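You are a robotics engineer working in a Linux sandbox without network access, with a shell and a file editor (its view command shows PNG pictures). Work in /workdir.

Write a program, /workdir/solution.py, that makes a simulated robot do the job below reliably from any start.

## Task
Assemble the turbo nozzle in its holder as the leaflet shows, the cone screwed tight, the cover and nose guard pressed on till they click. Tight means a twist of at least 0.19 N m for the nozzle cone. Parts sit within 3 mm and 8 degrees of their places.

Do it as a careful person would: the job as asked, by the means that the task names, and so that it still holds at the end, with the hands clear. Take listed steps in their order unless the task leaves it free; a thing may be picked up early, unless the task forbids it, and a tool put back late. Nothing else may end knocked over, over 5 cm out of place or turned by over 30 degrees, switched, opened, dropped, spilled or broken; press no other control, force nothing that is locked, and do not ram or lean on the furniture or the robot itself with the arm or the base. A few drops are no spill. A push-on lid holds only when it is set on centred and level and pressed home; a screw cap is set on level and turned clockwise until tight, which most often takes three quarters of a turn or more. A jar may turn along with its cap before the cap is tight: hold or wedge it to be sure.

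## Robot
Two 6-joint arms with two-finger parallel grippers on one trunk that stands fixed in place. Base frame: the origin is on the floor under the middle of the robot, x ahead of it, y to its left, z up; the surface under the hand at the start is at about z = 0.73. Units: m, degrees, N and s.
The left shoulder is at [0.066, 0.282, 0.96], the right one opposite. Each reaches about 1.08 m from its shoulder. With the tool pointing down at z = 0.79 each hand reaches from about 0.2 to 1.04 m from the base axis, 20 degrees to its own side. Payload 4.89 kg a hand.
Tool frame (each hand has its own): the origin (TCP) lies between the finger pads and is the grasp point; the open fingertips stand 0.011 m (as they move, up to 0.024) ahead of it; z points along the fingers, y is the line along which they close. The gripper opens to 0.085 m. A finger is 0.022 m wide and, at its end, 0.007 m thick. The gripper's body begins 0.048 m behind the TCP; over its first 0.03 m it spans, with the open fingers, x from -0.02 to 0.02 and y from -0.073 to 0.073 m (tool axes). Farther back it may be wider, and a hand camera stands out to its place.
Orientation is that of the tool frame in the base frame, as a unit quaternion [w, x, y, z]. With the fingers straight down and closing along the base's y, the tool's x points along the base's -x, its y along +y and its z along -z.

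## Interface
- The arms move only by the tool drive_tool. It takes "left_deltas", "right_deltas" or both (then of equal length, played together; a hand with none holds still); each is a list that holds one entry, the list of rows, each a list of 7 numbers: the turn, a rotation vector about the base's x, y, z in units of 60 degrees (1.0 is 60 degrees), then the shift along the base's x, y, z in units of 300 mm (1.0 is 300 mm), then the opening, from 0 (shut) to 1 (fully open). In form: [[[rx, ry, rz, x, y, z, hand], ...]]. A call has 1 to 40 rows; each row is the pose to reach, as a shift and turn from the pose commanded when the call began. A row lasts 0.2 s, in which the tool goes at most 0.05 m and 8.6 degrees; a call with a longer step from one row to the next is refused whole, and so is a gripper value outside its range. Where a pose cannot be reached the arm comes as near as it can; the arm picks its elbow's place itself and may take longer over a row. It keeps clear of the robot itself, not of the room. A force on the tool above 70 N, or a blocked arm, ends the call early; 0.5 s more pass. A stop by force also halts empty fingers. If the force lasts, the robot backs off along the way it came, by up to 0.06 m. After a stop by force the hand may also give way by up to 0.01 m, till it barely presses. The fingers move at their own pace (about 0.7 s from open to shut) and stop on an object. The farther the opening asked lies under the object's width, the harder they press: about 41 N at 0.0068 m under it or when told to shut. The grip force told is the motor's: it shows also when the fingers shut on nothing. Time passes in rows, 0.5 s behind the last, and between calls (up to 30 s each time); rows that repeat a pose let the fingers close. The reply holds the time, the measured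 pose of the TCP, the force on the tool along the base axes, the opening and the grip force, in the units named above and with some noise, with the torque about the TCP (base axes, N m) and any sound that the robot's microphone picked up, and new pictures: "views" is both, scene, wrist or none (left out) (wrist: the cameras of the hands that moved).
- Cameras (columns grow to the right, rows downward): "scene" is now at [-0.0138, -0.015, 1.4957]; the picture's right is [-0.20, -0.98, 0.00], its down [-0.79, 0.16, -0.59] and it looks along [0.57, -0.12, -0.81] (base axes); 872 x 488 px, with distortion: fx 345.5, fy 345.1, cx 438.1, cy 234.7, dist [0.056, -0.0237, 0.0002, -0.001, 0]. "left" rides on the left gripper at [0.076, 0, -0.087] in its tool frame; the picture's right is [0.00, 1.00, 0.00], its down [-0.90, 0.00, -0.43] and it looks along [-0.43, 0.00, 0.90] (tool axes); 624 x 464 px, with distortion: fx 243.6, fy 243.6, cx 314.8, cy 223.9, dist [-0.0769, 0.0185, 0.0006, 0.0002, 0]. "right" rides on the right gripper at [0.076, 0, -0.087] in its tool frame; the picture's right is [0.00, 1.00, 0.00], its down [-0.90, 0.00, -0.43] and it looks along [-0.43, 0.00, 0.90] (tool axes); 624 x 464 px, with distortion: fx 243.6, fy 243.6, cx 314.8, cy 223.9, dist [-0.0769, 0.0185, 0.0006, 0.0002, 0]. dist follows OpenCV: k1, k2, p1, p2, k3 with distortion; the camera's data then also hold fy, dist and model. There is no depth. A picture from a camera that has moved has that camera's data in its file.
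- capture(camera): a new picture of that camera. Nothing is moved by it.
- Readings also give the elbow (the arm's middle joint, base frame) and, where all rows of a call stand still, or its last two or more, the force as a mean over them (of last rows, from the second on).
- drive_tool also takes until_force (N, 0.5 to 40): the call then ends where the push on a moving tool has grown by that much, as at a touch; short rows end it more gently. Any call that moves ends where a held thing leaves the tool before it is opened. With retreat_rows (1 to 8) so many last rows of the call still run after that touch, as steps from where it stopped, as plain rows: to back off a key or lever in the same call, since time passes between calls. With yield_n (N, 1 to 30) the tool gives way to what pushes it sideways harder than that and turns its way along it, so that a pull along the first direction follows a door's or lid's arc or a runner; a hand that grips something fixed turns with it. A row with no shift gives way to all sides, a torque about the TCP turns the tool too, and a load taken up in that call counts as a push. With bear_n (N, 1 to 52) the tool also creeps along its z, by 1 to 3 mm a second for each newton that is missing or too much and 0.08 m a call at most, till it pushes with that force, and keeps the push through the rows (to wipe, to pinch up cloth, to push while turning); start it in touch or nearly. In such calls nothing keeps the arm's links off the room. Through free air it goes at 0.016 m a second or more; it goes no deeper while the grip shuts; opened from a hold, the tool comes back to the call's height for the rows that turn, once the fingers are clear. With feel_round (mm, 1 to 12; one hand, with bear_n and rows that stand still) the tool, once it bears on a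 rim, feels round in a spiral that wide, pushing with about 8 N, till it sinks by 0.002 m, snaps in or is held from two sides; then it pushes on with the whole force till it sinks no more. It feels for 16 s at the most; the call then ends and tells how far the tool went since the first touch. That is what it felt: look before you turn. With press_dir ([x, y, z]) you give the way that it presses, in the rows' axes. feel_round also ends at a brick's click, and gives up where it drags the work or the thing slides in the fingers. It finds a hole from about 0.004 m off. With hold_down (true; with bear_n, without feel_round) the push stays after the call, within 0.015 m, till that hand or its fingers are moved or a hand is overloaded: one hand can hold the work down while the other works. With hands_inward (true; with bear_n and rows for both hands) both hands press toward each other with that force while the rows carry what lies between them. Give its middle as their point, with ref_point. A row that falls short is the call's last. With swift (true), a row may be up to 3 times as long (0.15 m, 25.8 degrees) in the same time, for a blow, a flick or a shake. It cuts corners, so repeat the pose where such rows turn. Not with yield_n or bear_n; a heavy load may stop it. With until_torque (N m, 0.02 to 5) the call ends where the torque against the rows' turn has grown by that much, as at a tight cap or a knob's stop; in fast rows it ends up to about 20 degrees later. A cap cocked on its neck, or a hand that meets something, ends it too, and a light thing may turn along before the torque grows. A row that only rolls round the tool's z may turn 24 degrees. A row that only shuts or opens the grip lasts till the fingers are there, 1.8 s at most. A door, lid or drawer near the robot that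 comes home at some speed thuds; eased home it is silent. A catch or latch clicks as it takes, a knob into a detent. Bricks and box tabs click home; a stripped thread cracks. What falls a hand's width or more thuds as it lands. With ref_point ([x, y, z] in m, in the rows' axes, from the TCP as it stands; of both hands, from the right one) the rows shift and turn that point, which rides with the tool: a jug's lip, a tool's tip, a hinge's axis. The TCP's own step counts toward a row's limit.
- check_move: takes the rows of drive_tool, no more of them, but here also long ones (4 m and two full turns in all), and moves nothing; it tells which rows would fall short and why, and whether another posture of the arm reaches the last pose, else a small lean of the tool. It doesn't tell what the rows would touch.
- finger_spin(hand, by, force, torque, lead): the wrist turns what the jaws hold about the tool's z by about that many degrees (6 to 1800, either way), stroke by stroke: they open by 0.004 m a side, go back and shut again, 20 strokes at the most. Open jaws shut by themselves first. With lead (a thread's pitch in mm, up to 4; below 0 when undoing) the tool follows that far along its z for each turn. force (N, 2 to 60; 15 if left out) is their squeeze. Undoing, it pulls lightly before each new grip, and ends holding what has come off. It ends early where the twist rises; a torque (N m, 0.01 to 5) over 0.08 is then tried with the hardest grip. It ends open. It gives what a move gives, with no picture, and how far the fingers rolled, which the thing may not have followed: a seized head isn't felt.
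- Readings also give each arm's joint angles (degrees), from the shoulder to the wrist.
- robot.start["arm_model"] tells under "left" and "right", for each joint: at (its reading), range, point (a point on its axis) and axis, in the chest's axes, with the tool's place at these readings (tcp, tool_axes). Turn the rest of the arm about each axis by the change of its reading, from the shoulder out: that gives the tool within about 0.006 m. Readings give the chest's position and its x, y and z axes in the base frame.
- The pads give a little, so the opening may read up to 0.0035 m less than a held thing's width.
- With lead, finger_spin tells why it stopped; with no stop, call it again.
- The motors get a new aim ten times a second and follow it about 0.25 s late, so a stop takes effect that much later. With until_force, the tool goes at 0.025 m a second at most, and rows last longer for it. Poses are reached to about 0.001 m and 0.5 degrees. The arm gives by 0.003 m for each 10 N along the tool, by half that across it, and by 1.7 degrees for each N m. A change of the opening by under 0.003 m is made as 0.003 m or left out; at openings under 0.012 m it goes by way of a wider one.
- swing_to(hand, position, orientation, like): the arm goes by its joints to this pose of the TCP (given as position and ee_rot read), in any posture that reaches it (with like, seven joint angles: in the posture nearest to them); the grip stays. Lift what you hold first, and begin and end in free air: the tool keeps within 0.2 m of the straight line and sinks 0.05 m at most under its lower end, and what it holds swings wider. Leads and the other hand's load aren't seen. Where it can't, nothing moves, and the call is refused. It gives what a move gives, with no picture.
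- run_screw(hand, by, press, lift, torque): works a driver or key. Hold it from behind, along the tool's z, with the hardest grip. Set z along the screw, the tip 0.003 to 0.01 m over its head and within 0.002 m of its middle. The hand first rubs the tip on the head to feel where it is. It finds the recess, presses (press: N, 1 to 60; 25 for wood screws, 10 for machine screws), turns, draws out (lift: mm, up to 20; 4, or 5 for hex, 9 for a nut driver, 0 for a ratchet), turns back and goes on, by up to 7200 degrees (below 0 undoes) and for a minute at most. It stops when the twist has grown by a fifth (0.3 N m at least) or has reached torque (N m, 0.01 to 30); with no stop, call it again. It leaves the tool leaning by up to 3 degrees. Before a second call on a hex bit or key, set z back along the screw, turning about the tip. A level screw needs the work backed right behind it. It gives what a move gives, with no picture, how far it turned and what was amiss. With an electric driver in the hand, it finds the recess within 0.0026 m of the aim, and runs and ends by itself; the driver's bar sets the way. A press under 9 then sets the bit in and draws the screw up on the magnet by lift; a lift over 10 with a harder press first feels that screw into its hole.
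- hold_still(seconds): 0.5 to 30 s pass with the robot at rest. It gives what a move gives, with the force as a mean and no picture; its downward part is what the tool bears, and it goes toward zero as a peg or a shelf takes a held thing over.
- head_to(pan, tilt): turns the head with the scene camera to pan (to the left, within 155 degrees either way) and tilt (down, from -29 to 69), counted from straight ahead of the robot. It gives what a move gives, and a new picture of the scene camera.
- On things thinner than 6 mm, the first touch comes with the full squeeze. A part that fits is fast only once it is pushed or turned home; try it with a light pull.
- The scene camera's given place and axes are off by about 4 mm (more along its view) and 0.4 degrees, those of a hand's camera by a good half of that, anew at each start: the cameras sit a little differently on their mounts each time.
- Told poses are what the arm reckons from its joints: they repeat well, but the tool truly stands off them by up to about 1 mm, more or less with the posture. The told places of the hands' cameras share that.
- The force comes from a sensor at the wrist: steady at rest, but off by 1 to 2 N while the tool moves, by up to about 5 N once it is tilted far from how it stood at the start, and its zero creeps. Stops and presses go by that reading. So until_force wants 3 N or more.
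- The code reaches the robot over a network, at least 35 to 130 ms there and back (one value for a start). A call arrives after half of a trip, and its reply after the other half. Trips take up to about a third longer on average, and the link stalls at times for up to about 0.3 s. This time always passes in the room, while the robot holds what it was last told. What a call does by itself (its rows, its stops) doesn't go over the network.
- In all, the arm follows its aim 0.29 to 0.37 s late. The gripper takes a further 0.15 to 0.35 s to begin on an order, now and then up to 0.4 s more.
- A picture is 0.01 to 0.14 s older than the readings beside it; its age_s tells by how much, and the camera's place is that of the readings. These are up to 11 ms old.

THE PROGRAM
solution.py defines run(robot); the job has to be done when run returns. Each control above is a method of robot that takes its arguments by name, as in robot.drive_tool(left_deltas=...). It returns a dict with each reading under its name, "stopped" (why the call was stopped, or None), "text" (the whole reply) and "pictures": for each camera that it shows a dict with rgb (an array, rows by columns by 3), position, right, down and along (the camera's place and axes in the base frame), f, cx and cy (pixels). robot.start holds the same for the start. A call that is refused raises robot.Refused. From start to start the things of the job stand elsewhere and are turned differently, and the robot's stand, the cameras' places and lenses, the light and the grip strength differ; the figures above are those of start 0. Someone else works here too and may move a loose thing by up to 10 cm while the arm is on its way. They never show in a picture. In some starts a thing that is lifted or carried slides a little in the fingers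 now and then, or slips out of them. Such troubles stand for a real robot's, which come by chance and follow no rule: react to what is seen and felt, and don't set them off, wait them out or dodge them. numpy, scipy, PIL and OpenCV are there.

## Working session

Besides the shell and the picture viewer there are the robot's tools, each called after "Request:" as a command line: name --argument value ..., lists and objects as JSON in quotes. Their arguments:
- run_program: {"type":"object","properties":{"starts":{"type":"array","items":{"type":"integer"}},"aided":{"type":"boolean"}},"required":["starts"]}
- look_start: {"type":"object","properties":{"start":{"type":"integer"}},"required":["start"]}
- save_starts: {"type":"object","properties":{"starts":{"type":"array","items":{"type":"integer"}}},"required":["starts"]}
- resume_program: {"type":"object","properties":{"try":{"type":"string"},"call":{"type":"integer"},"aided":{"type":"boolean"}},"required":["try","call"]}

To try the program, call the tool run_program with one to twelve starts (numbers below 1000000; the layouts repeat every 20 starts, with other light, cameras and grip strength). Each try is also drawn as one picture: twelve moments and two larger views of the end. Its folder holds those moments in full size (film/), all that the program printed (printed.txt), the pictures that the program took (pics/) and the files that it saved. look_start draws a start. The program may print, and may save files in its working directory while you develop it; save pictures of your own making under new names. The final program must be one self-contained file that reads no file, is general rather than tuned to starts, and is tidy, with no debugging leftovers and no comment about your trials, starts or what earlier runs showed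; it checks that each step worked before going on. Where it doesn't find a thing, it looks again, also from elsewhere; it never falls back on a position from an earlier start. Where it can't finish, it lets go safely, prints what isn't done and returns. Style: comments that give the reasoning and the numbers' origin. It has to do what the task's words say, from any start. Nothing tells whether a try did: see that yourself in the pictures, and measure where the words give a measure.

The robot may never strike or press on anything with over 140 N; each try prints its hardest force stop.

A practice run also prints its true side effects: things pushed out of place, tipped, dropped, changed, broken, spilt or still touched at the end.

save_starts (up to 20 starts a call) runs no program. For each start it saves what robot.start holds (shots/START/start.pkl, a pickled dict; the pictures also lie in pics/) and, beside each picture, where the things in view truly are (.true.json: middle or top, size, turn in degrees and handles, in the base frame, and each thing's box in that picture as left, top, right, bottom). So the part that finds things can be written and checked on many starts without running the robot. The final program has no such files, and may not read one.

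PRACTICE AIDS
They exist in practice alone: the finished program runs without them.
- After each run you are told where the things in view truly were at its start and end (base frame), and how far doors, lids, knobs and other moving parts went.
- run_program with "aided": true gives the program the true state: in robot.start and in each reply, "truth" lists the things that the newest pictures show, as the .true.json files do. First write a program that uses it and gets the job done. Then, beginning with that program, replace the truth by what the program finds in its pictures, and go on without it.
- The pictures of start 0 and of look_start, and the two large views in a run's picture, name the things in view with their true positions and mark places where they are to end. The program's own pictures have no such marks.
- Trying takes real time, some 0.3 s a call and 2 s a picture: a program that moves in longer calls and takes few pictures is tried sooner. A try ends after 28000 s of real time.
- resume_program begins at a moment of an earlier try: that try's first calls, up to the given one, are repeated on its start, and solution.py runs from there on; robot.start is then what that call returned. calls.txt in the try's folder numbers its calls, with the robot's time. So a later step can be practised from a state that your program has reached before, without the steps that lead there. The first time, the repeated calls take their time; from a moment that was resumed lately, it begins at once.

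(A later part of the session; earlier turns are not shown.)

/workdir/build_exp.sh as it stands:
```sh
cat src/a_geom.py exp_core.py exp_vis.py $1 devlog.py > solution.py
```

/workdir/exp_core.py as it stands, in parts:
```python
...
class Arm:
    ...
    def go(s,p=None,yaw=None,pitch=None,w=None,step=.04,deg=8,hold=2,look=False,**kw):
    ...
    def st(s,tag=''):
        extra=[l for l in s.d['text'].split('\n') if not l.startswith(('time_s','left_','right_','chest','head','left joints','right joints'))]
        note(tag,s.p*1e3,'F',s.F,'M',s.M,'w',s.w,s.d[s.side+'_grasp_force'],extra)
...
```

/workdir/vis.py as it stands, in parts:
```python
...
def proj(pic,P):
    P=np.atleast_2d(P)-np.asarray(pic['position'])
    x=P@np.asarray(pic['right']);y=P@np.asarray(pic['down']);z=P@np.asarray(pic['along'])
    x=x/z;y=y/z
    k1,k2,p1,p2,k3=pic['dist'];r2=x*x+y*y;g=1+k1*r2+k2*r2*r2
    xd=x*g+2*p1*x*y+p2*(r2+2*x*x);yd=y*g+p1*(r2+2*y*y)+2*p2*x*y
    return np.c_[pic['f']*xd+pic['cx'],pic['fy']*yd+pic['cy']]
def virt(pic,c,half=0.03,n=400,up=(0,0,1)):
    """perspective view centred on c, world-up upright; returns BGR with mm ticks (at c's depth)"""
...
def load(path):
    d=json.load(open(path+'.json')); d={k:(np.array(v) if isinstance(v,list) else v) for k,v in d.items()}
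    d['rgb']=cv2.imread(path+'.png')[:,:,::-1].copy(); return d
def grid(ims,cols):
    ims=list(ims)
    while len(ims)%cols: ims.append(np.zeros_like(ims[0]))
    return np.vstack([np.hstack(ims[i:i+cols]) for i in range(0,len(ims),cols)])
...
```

View /workdir/v/a.png

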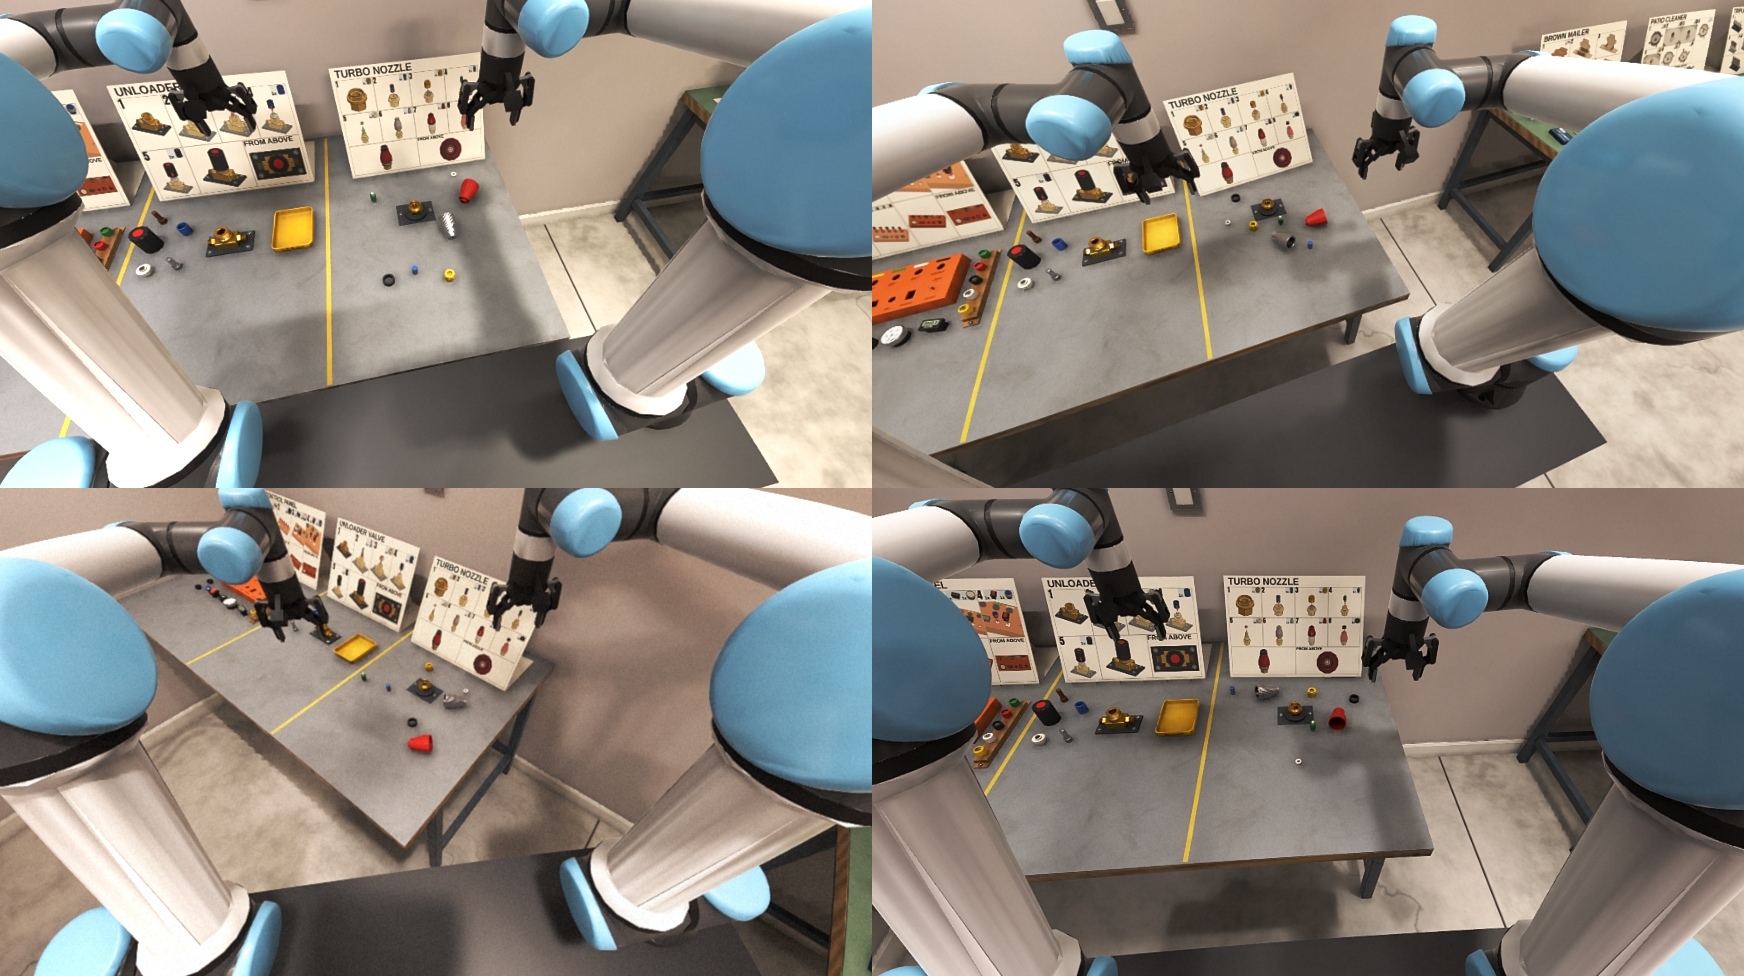

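```bash
cd /workdir; python -c "
import pickle,numpy as np,json,glob
np.set_printoptions(precision=3,suppress=True,linewidth=200)
N=['gauze filter','swirl insert','rotor','ceramic seat','nozzle cone','nozzle cover','nose guard']
for s in range(20):
    d=pickle.load(open(f'shots/{s}/start.pkl','rb'))
    T={}
    for f in glob.glob(f'shots/{s}/pics/*.true.json'):
        for t in json.load(open(f))['things']: T[t['name']]=t
    b=np.array(T['nozzle inlet body']['centre'][:2])
    print(s,d['head pan, tilt'],'L',np.array(d['left_position']),'R',np.array(d['right_position']),'body',b,T['nozzle inlet body']['yaw'], np.array(d['right_ee_rot']))
    print('    ',*[(n.split()[-1],*T[n]['centre'][:2],*([T[n]['yaw']] if T[n]['tilt'] else [])) if n in T else n+'?' for n in N])
"
```

```text
0 [-11.7, 54.1] L [0.704 0.316 1.001] R [ 0.564 -0.242  1.042] body [ 0.605 -0.07 ] -90.0 [-0.001 -0.001  1.     0.001]
     ('filter', 0.414, -0.038) ('insert', 0.383, -0.12) ('rotor', 0.672, 0.041) ('seat', 0.731, -0.209) ('cone', 0.526, -0.151, -177.0) ('cover', 0.634, -0.228, 144.0) ('guard', 0.403, 0.029)
1 [-4.7, 50.6] L [0.538 0.156 1.08 ] R [ 0.611 -0.271  0.997] body [ 0.655 -0.02 ] -90.0 [0. 0. 1. 0.]
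     ('filter', 0.585, 0.086) ('insert', 0.753, 0.158) ('rotor', 0.603, -0.105) ('seat', 0.594, -0.182) ('cone', 0.658, 0.115, 49.0) ('cover', 0.663, -0.243, 179.0) ('guard', 0.528, -0.176)
2 [7.0, 49.5] L [0.535 0.168 1.063] R [ 0.655 -0.383  1.078] body [ 0.655 -0.02 ] -90.0 [ 0.    -0.001  1.    -0.001]
     ('filter', 0.571, -0.115) ('insert', 0.552, 0.056) ('rotor', 0.776, -0.078) ('seat', 0.652, 0.083) ('cone', 0.697, 0.199, -54.0) ('cover', 0.751, 0.042, 122.0) ('guard', 0.559, -0.164)
3 [-18.6, 51.8] L [0.551 0.104 1.019] R [ 0.485 -0.368  1.007] body [ 0.705 -0.12 ] -90.0 [-0.001  0.     1.     0.001]
     ('filter', 0.516, -0.2) ('insert', 0.643, -0.057) ('rotor', 0.633, -0.142) ('seat', 0.688, 0.015) ('cone', 0.561, -0.128, 33.0) ('cover', 0.599, -0.245, 87.0) ('guard', 0.788, -0.028)
4 [-2.7, 48.2] L [0.596 0.289 1.069] R [ 0.669 -0.24   1.041] body [0.705 0.03 ] -90.0 [0. 0. 1. 0.]
     ('filter', 0.564, 0.078) ('insert', 0.65, -0.055) ('rotor', 0.655, 0.135) ('seat', 0.607, 0.127) ('cone', 0.806, 0.11, -114.0) ('cover', 0.665, -0.176, 127.0) ('guard', 0.749, -0.06)Traceback (most recent call last):
  File "<string>", line 10, in <module>
    b=np.array(T['nozzle inlet body']['centre'][:2])
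               ~^^^^^^^^^^^^^^^^^^^^^
KeyError: 'nozzle inlet body'
```

```bash
cd /workdir; cat > t_lay.py <<'E'
import pickle,numpy as np,json,glob
np.set_printoptions(precision=3,suppress=True,linewidth=200)
N=['gauze filter','swirl insert','rotor','ceramic seat','nozzle cone','nozzle cover','nose guard']
for s in range(20):
    d=pickle.load(open(f'shots/{s}/start.pkl','rb'))
    T={}
    for f in glob.glob(f'shots/{s}/pics/*.true.json'):
        for t in json.load(open(f))['things']: T[t['name']]=t
    b=T.get('nozzle inlet body',{'centre':[0,0],'yaw':0})
    print(s,d['head pan, tilt'],'L',np.array(d['left_position']),'R',np.array(d['right_position']),'body',b['centre'][:2],b['yaw'],np.array(d['chest position']))
    print('    ',*[(n.split()[-1],*T[n]['centre'][:2],*([T[n]['yaw']] if T[n]['tilt'] else [])) if n in T else n+'?' for n in N])
E
python t_lay.py | tail -30
```

```text
5 [-7.1, 46.4] L [0.523 0.203 1.043] R [ 0.585 -0.361  1.05 ] body [0, 0] 0 [-0.   -0.    0.96]
     ('filter', 0.655, -0.058) ('insert', 0.858, 0.141) ('rotor', 0.587, 0.002) ('seat', 0.794, 0.12) ('cone', 0.83, -0.142, -110.0) ('cover', 0.821, -0.283, -76.0) ('guard', 0.624, -0.134)
6 [-0.9, 55.3] L [0.636 0.214 1.08 ] R [ 0.566 -0.314  1.038] body [0.605, -0.12] -90.0 [-0.   -0.    0.96]
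     ('filter', 0.691, 0.112) ('insert', 0.666, -0.065) ('rotor', 0.505, -0.305) ('seat', 0.364, -0.099) ('cone', 0.428, 0.065, -122.0) ('cover', 0.616, -0.27, -48.0) ('guard', 0.506, -0.149)
7 [-0.7, 45.7] L [0.528 0.19  1.08 ] R [ 0.528 -0.187  1.033] body [0.755, -0.02] -90.0 [-0.    0.    0.96]
     ('filter', 0.637, 0.067) ('insert', 0.841, 0.019) ('rotor', 0.756, 0.208) ('seat', 0.675, -0.005) ('cone', 0.724, -0.141, -28.0) ('cover', 0.793, 0.085, -37.0) ('guard', 0.857, -0.034)
8 [-6.9, 51.4] L [0.675 0.243 1.018] R [ 0.573 -0.256  1.079] body [0.732, -0.053] -135.0 [ 0.   -0.    0.96]
     ('filter', 0.749, 0.066) ('insert', 0.833, -0.079) ('rotor', 0.803, 0.146) ('seat', 0.707, -0.187) ('cone', 0.658, -0.143, -95.0) ('cover', 0.506, -0.017, 78.0) ('guard', 0.597, -0.002)
9 [-4.2, 46.8] L [0.545 0.233 1.082] R [ 0.527 -0.188  1.01 ] body [0.803, 0.018] -135.0 [ 0.   -0.    0.96]
     ('filter', 0.803, 0.131) ('insert', 0.722, -0.065) ('rotor', 0.631, -0.073) ('seat', 0.577, -0.076) ('cone', 0.887, 0.072, 131.0) ('cover', 0.714, -0.151, -40.0) ('guard', 0.654, -0.028)
10 [-9.8, 45.7] L [0.53  0.183 1.057] R [ 0.645 -0.416  1.081] body [0.705, -0.07] -90.0 [-0.    0.    0.96]
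     ('filter', 0.614, -0.101) ('insert', 0.847, -0.131) ('rotor', 0.619, -0.152) ('seat', 0.769, -0.098) ('cone', 0.684, 0.073, 62.0) ('cover', 0.705, -0.218, -78.0) ('guard', 0.837, -0.303)
11 [1.6, 51.7] L [0.634 0.365 1.053] R [ 0.521 -0.206  1.068] body [0.605, 0.03] -90.0 [0.   0.   0.96]
     ('filter', 0.483, -0.055) ('insert', 0.698, 0.03) ('rotor', 0.707, 0.175) ('seat', 0.535, 0.023) ('cone', 0.578, 0.197, -176.0) ('cover', 0.612, -0.2, 20.0) ('guard', 0.714, -0.167)
12 [-3.8, 46.8] L [0.697 0.306 1.051] R [ 0.6   -0.232  0.998] body [0.755, -0.02] -90.0 [-0.   -0.    0.96]
     ('filter', 0.861, 0.168) ('insert', 0.838, -0.073) ('rotor', 0.693, -0.066) ('seat', 0.581, -0.022) ('cone', 0.845, 0.061, -70.0) ('cover', 0.721, -0.14, -12.0) ('guard', 0.81, -0.2)
13 [-18.8, 52.8] L [0.545 0.13  1.002] R [ 0.604 -0.336  1.082] body [0.605, -0.12] -90.0 [0.   0.   0.96]
     ('filter', 0.691, 0.036) ('insert', 0.441, -0.245) ('rotor', 0.535, -0.01) ('seat', 0.636, 0.034) ('cone', 0.689, -0.11, 177.0) ('cover', 0.548, -0.282, -111.0) ('guard', 0.511, -0.085)
14 [4.9, 49.2] L [0.606 0.228 1.065] R [ 0.511 -0.229  1.059] body [0.705, 0.03] -90.0 [ 0.   -0.    0.96]
     ('filter', 0.543, 0.014) ('insert', 0.817, 0.11) ('rotor', 0.688, -0.102) ('seat', 0.792, -0.13) ('cone', 0.75, 0.142, 31.0) ('cover', 0.798, -0.059, -75.0) ('guard', 0.595, -0.092)
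15 [-4.2, 51.7] L [0.533 0.172 1.03 ] R [ 0.567 -0.342  1.02 ] body [0.655, 0.03] -90.0 [-0.    0.    0.96]
     ('filter', 0.521, -0.08) ('insert', 0.765, 0.12) ('rotor', 0.621, 0.125) ('seat', 0.769, 0.072) ('cone', 0.722, -0.064, 37.0) ('cover', 0.499, 0.08, -109.0) ('guard', 0.483, -0.143)
16 [0.5, 51.6] L [0.647 0.406 0.993] R [ 0.516 -0.22   1.086] body [0.605, 0.08] -90.0 [-0.   -0.    0.96]
     ('filter', 0.509, 0.096) ('insert', 0.615, 0.293) ('rotor', 0.645, -0.008) ('seat', 0.599, -0.036) ('cone', 0.694, 0.149, 133.0) ('cover', 0.537, -0.028, -82.0) ('guard', 0.643, -0.101)
17 [32.3, 48.0] L [0.614 0.308 1.059] R [ 0.543 -0.139  1.064] body [0.655, 0.08] -90.0 [0.   0.   0.96]
     ('filter', 0.581, 0.025) ('insert', 0.578, 0.122) ('rotor', 0.519, 0.159) ('seat', 0.55, -0.106) ('cone', 0.76, 0.042, 47.0) ('cover', 0.642, 0.195, 90.0) ('guard', 0.464, 0.171)
18 [-0.4, 52.4] L [0.542 0.143 1.047] R [ 0.584 -0.424  0.985] body [0.655, -0.07] -90.0 [0.   0.   0.96]
     ('filter', 0.709, -0.163) ('insert', 0.669, 0.088) ('rotor', 0.52, -0.15) ('seat', 0.628, 0.017) ('cone', 0.598, -0.086, -80.0) ('cover', 0.515, -0.001, 53.0) ('guard', 0.663, -0.24)
19 [0.9, 49.3] L [0.531 0.18  1.074] R [ 0.691 -0.28   1.043] body [0.655, -0.02] -90.0 [0.   0.   0.96]
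     ('filter', 0.517, -0.002) ('insert', 0.509, -0.151) ('rotor', 0.608, -0.157) ('seat', 0.561, -0.192) ('cone', 0.773, 0.153, -94.0) ('cover', 0.769, -0.14, 101.0) ('guard', 0.754, 0.059)
```

```bash
cd /workdir; cat > e10.py <<'E'
def run(robot):
    # practice only: where the tilted hand first meets the bench
    a=Arm(robot,'right'); l=Arm(robot,'left'); l.go([.45,.5,1.05])
    for yaw,pitch in ((90,62),(90,70),(90,78),(-90,-40),(-90,-48),(-90,-56)):
        a.go([.47,-.09,.95],yaw,pitch,.042)
        a.go([.47,-.09,.81],step=.02)
        a.go([.47,-.09,.735],step=.002,until_force=3,hold=0); a.st(f'{yaw} {pitch}')
        a.go([.47,-.09,.95])
E
python - <<'E'
from vis import *
import glob
N=['gauze filter','swirl insert','rotor','ceramic seat','nozzle cone','nozzle cover','nose guard','nozzle inlet body']
L=pickle.load(open('/workdir/runs/005_start0/log.pkl','rb'))
T={t['name']:t for t in json.load(open(glob.glob('/workdir/shots/0/pics/*scene*.true.json')[0]))['things']}
ims=[]
for n in N:
    c=np.array(T[n]['centre']); best=[]
    for nm,k,d in L:
        for h,p in d.get('pictures',{}).items():
            if h=='scene': continue
            uv=proj(p,c)[0]; dist=np.linalg.norm(c-p['position'])
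            if 40<uv[0]<580 and 30<uv[1]<230 and (c-p['position'])@p['along']>0: best.append((dist,p))
    best.sort(key=lambda b:b[0])
    for dist,p in best[:1]+best[2:3]: ims.append(virt(p,c,max(T[n]['size'])*.75,300))
cv2.imwrite('/workdir/v/a.png',grid(ims,6))
E
sh build_exp.sh e10.py
```

```text
(no output)
```

View /workdir/v/a.png

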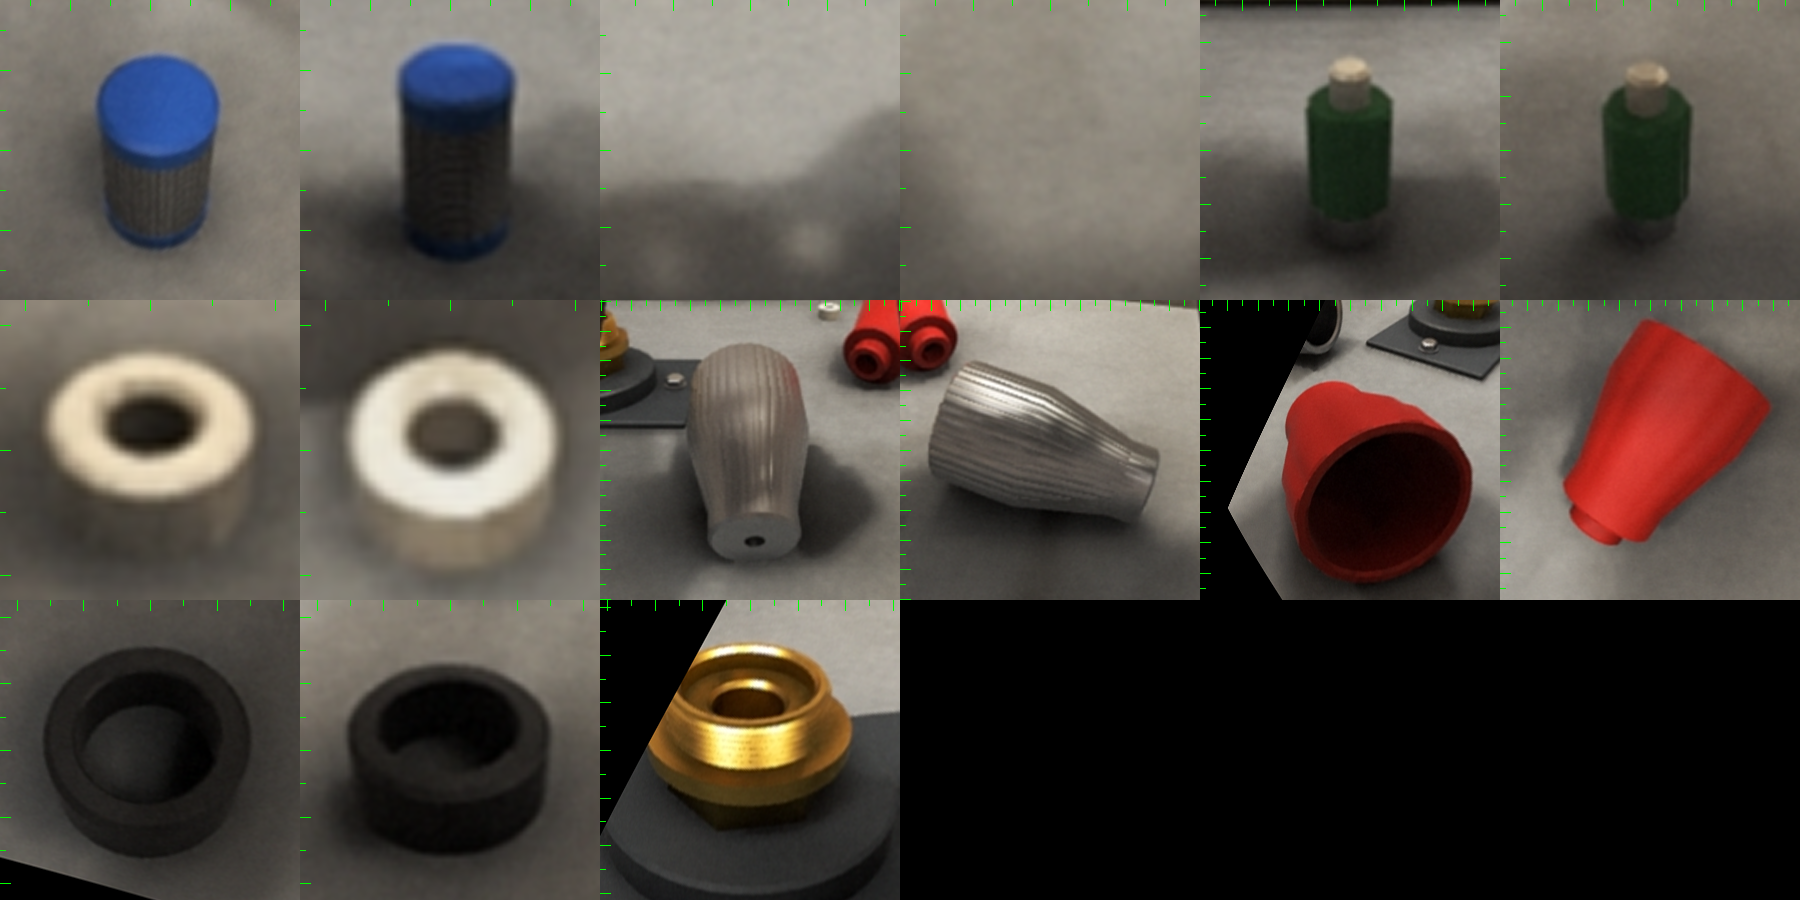

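Request:
run_program --starts '[12]' --aided true

```text
start 12: the program ran to its end; ended at 88 s after 25 calls; force stops 0; side effects: none; picture: runs/016_start12/film.png
truly, at the start (base frame, m): gauze filter middle [0.861, 0.168, 0.742], turned -1.0 degrees; swirl insert middle [0.838, -0.073, 0.741], turned -39.0 degrees; rotor middle [0.693, -0.066, 0.748], turned -169.0 degrees; ceramic seat middle [0.581, -0.022, 0.734], turned 79.0 degrees; nozzle cone middle [0.845, 0.061, 0.749], turned -70.0 degrees; nozzle cover middle [0.721, -0.14, 0.752], turned -12.0 degrees; nose guard middle [0.81, -0.2, 0.736], turned 17.0 degrees; yellow tray middle [0.755, 0.31, 0.741], turned -90.0 degrees; nozzle inlet body middle [0.755, -0.02, 0.751], turned -90.0 degrees; new piston middle [0.695, 0.585, 0.752], turned -90.0 degrees; leaflet middle [1.029, 0.47, 0.863], turned -90.0 degrees
truly, at the end (base frame, m): gauze filter middle [0.861, 0.168, 0.742], turned -1.0 degrees; swirl insert middle [0.838, -0.073, 0.741], turned -39.0 degrees; rotor middle [0.693, -0.066, 0.748], turned -169.0 degrees; ceramic seat middle [0.581, -0.022, 0.734], turned 79.0 degrees; nozzle cone middle [0.845, 0.061, 0.749], turned -70.0 degrees; nozzle cover middle [0.721, -0.14, 0.752], turned -12.0 degrees; nose guard middle [0.81, -0.2, 0.736], turned 17.0 degrees; nozzle inlet body middle [0.755, -0.02, 0.751], turned -90.0 degrees; new piston middle [0.695, 0.585, 0.752], turned -90.0 degrees
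```

```bash
cd /workdir; cat runs/016_start12/notes.txt; python - <<'E'
import pickle
L=pickle.load(open('runs/016_start12/log.pkl','rb'))
print(L[4][2]['text']); print(L[4][2].keys())
print(L[0][2]['arm_model']['right']['point'])
E
cat e5.py e6.py | head -60
```

```text
90 62 [469.9 -89.5 749.9] F [-0.6 -0.7 -0.8] M [-0.09  0.02 -0.03] w 0.0423 0.0 ["stopped in row 33 (right hand): the force on the tool changed by as much as was asked; the commanded pose now lies on the row's line, as far along as the tool got"]
90 70 [469.8 -90.4 750.2] F [-0.1 -0.7 -1.6] M [-0.15  0.08 -0.12] w 0.0423 0.1 ["stopped in row 32 (right hand): the force on the tool changed by as much as was asked; the commanded pose now lies on the row's line, as far along as the tool got"]
90 78 [470.4 -89.5 764.7] F [ 0.2 -0.8 -1.6] M [-0.16  0.11 -0.17] w 0.0423 0.1 ["stopped in row 25 (right hand): the force on the tool changed by as much as was asked; the commanded pose now lies on the row's line, as far along as the tool got"]
-90 -40 [470.2 -90.6 753.7] F [-0.5  0.  -0.9] M [-0.07  0.02 -0.03] w 0.0423 0.1 ["stopped in row 31 (right hand): the force on the tool changed by as much as was asked; the commanded pose now lies on the row's line, as far along as the tool got"]
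-90 -48 [470.1 -89.8 753. ] F [-0.2 -0.4 -1.2] M [-0.08  0.04 -0.09] w 0.0423 0.0 ["stopped in row 31 (right hand): the force on the tool changed by as much as was asked; the commanded pose now lies on the row's line, as far along as the tool got"]
-90 -56 [469.9 -90.3 754.1] F [ 0.1 -0.7 -1.7] M [-0.11  0.07 -0.11] w 0.0423 0.1 ["stopped in row 30 (right hand): the force on the tool changed by as much as was asked; the commanded pose now lies on the row's line, as far along as the tool got"]time_s: 16.4
left_position: [0.4502, 0.4995, 1.0501]
left_ee_rot: [0.0, 0.001, 1.0, -0.002]
left_force: [0.1, -0.4, 0.3]
left_torque: [0.07, 0.03, 0.01]
left_opening: 0.0853
left_grasp_force: 0.0
left_joint angles: [-31.3, -14.8, 0.0, 116.4, 101.4, 89.9, -31.4]
left_elbow: [-0.0291, 0.3581, 1.3709]
right_position: [0.4699, -0.0895, 0.7499]
right_ee_rot: [0.365, 0.606, -0.605, 0.366]
right_force: [-0.6, -0.7, -0.8]
right_torque: [-0.09, 0.02, -0.03]
right_opening: 0.0423
right_grasp_force: 0.0
right_joint angles: [41.7, 51.7, 0.0, 84.3, 84.5, 131.4, -27.7]
right_elbow: [0.3039, -0.1931, 1.223]
right joints allow a turn about the tool's z of: [200.0, -140.0]
chest position: [-0.0001, -0.0002, 0.9597]
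chest axes: [[1.0, 0.0, 0.0], [0.0, 1.0, 0.0], [0.0, 0.0, 1.0]]
head pan, tilt: [-3.8, 46.8]
stopped in row 33 (right hand): the force on the tool changed by as much as was asked; the commanded pose now lies on the row's line, as far along as the tool got
dict_keys(['stopped', 'text', 'time_s', 'left_position', 'left_ee_rot', 'left_force', 'left_torque', 'left_opening', 'left_grasp_force', 'left_joint angles', 'left_elbow', 'right_position', 'right_ee_rot', 'right_force', 'right_torque', 'right_opening', 'right_grasp_force', 'right_joint angles', 'right_elbow', "right joints allow a turn about the tool's z of", 'chest position', 'chest axes', 'head pan, tilt', 'stopped in row 33 (right hand)', 'truth', 'pictures'])
[[0.06, -0.42, 0.0], [0.0464, -0.2827, 0.0], [0.0464, -0.2827, 0.0], [0.1471, -0.4043, 0.4157], [0.5131, -0.3679, 0.2801], [0.5005, -0.2415, 0.2801], [0.6, -0.2317, 0.1801]]
def run(robot):
    a=Arm(robot,'right'); a.grip=.034/.085
    n='nozzle cone'
    def tr(): 
        d=robot.capture(camera='right'); note([(t['name'],t['centre'],t['yaw'],t['tilt']) for t in d['truth'] if t['name'] in(n,'nozzle inlet body')])
    for stroke in range(5):
        a.go(w=.055,hold=0); a.go(yaw=120,deg=22); a.go(w=.034,hold=0); a.st('grip')
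        a.go(yaw=a.yaw-120,deg=6,bear_n=4,until_torque=.2,hold=0); a.st('turn %.0f'%a.yaw)
        if a.d['stopped']: break
        a.go(yaw=a.yaw-120,deg=6,bear_n=4,until_torque=.2,hold=0); a.st('turn %.0f'%a.yaw)
        if a.d['stopped']: break
    tr()
    for i in range(12):
        a.go(yaw=a.yaw-2,deg=2,hold=2); a.st('more %.1f'%(bearing(a.R[:,1])-90))
        if a.M[2]>.36: break
    tr()
    a.go(w=.06,hold=0); a.st('open'); a.go(a.aim+[0,0,.08],look=True)
def run(robot):
    a=Arm(robot,'right'); a.grip=a.w/.085
    a.go(a.aim+[0,0,.04],yaw=0)
    n='nozzle cover'
    for i in range(3):
        try:
            flip(robot,a,n,(.44,-.2),.011); break
        except Drop: robot.hold_still(seconds=3); a.go(a.aim+[0,0,.03],0,0)
    for n,bite,top,depth in(('nozzle cover',.054,.096,.065),('nose guard',.009,.106,.02)):
        off=pick(robot,a,n,bite)
        p=np.r_[B-[.0002,0],Z0+top+.005]-off
        a.go([*a.aim[:2],p[2]+.01]);a.go([*p[:2],p[2]+.01]); a.go(p,step=.02,look=True); a.st('over')
        a.go(p-[0,0,depth],step=.002,until_force=3,look=True,hold=0); a.st('touch'); foot=a.p[2]+off[2]-Z0
        note('foot',foot*1e3,[t for t in a.d['truth'] if t['name']==n])
        for i in range(14):
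            a.go(a.aim-[0,0,.001],hold=2); a.st('press')
            if a.F[2]>40 or 'click' in a.d['text']: break
        note('foot',(a.p[2]+off[2]-Z0)*1e3)
        a.go(w=2*SOL[n].radius+.015,hold=0); a.st('open'); a.go(a.aim+[0,0,.06],look=True);  note([t for t in a.d['truth'] if t['name']==n])
```

```bash
cd /workdir; cat > t_col.py <<'E'
from vis import *
import glob
np.set_printoptions(precision=2,suppress=True,linewidth=200)
N={'gauze filter':.024,'swirl insert':.018,'rotor':.02,'ceramic seat':.008,'nozzle cone':.03,'nozzle cover':.035,'nose guard':.01,'nozzle inlet body':.03}
S={}
for s in range(20):
    d=pickle.load(open(f'shots/{s}/start.pkl','rb'))
    for h,p in d['pictures'].items():
        T=json.load(open(glob.glob(f'shots/{s}/pics/*{h}*.true.json')[0]))['things']
        L=np.log(cv2.GaussianBlur(p['rgb'].astype(np.float32),(0,0),.7)+8); Y=L.mean(2)
        bg=np.log(cv2.medianBlur(cv2.cvtColor(p['rgb'],cv2.COLOR_RGB2GRAY),41 if h=='scene' else 61).astype(np.float32)+8)
        C=L-Y[...,None]; wb=np.median(C.reshape(-1,3),0); C=C-wb
        for t in T:
            if t['name'] in N:
                c=np.array([*t['centre'][:2],.73+N[t['name']]]); u,v=proj(p,c)[0].round().astype(int)
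                if not(5<u<Y.shape[1]-5 and 5<v<(240 if h!='scene' else 480)): continue
                k=2 if h=='scene' else 3
                w=np.dstack([C,Y-bg])[v-k:v+k+1,u-k:u+k+1].reshape(-1,4)
                key={'gauze filter':w[:,2]-w[:,0],'rotor':w[:,1]-w[:,0],'ceramic seat':w[:,3],'nose guard':-w[:,3]}.get(t['name'],np.linalg.norm(w[:,:3],axis=1))
                w=w[np.argsort(-key)[:len(w)//3]].mean(0)
                S.setdefault((t['name'],h=='scene'),[]).append([w[0]-w[1],w[2]-w[1],w[3]])
        S.setdefault(('wb',h=='scene'),[]).append([wb[0]-wb[1],wb[2]-wb[1],0])
for k,v in sorted(S.items()): print(k,len(v),*np.percentile(v,[5,25,50,95],axis=0).T)
E
python t_col.py
```

```text
('ceramic seat', False) 27 [-0.08 -0.04 -0.02  0.01] [-0.05 -0.03 -0.01  0.05] [0.29 0.38 0.52 0.67]
('ceramic seat', True) 20 [-0.04 -0.03 -0.02  0.  ] [-0.04 -0.03 -0.02  0.02] [0.17 0.27 0.35 0.61]
('gauze filter', False) 31 [-0.53 -0.49 -0.43 -0.38] [0.47 0.57 0.61 0.66] [-0.31 -0.21 -0.19 -0.07]
('gauze filter', True) 20 [-0.39 -0.36 -0.31 -0.2 ] [0.35 0.44 0.5  0.55] [-0.46 -0.31 -0.27 -0.14]
('nose guard', False) 28 [-0.05 -0.04 -0.02  0.03] [0.   0.01 0.04 0.07] [-1.96 -1.78 -1.49 -0.88]
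('nose guard', True) 20 [-0.07 -0.02  0.    0.05] [-0.02  0.01  0.02  0.08] [-1.78 -1.55 -1.38 -1.17]
('nozzle cone', False) 18 [-0.11 -0.06 -0.03  0.07] [-0.08 -0.04  0.03  0.1 ] [-0.28 -0.13  0.31  0.78]
('nozzle cone', True) 20 [-0.09 -0.04  0.01  0.06] [-0.06 -0.03 -0.    0.07] [-0.24 -0.09  0.09  0.72]
('nozzle cover', False) 23 [1.19 1.26 1.32 1.39] [-0.17 -0.14 -0.12 -0.06] [-0.61 -0.47 -0.4  -0.2 ]
('nozzle cover', True) 20 [1.23 1.27 1.32 1.38] [-0.16 -0.13 -0.12 -0.1 ] [-0.6  -0.54 -0.48 -0.29]
('nozzle inlet body', False) 28 [0.36 0.4  0.43 0.49] [-1.42 -1.37 -1.27 -0.93] [-1.23 -1.08 -0.9  -0.54]
('nozzle inlet body', True) 19 [0.3  0.37 0.39 0.47] [-1.31 -1.17 -1.09 -0.88] [-1.01 -0.94 -0.86 -0.7 ]
('rotor', False) 31 [-0.56 -0.52 -0.5  -0.34] [-0.42 -0.39 -0.37 -0.29] [-1.08 -0.95 -0.88 -0.46]
('rotor', True) 20 [-0.52 -0.44 -0.38 -0.27] [-0.39 -0.34 -0.31 -0.21] [-0.98 -0.85 -0.79 -0.47]
('swirl insert', False) 19 [0.14 0.24 0.26 0.3 ] [-1.76 -1.69 -1.54 -0.81] [-0.8  -0.61 -0.53 -0.18]
('swirl insert', True) 20 [0.19 0.21 0.23 0.29] [-1.74 -1.51 -1.35 -1.18] [-0.6  -0.56 -0.48 -0.21]
('wb', False) 40 [0.02 0.04 0.07 0.15] [-0.12 -0.09 -0.07 -0.01] [0. 0. 0. 0.]
('wb', True) 20 [0.01 0.03 0.07 0.11] [-0.1  -0.08 -0.07 -0.01] [0. 0. 0. 0.]
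```

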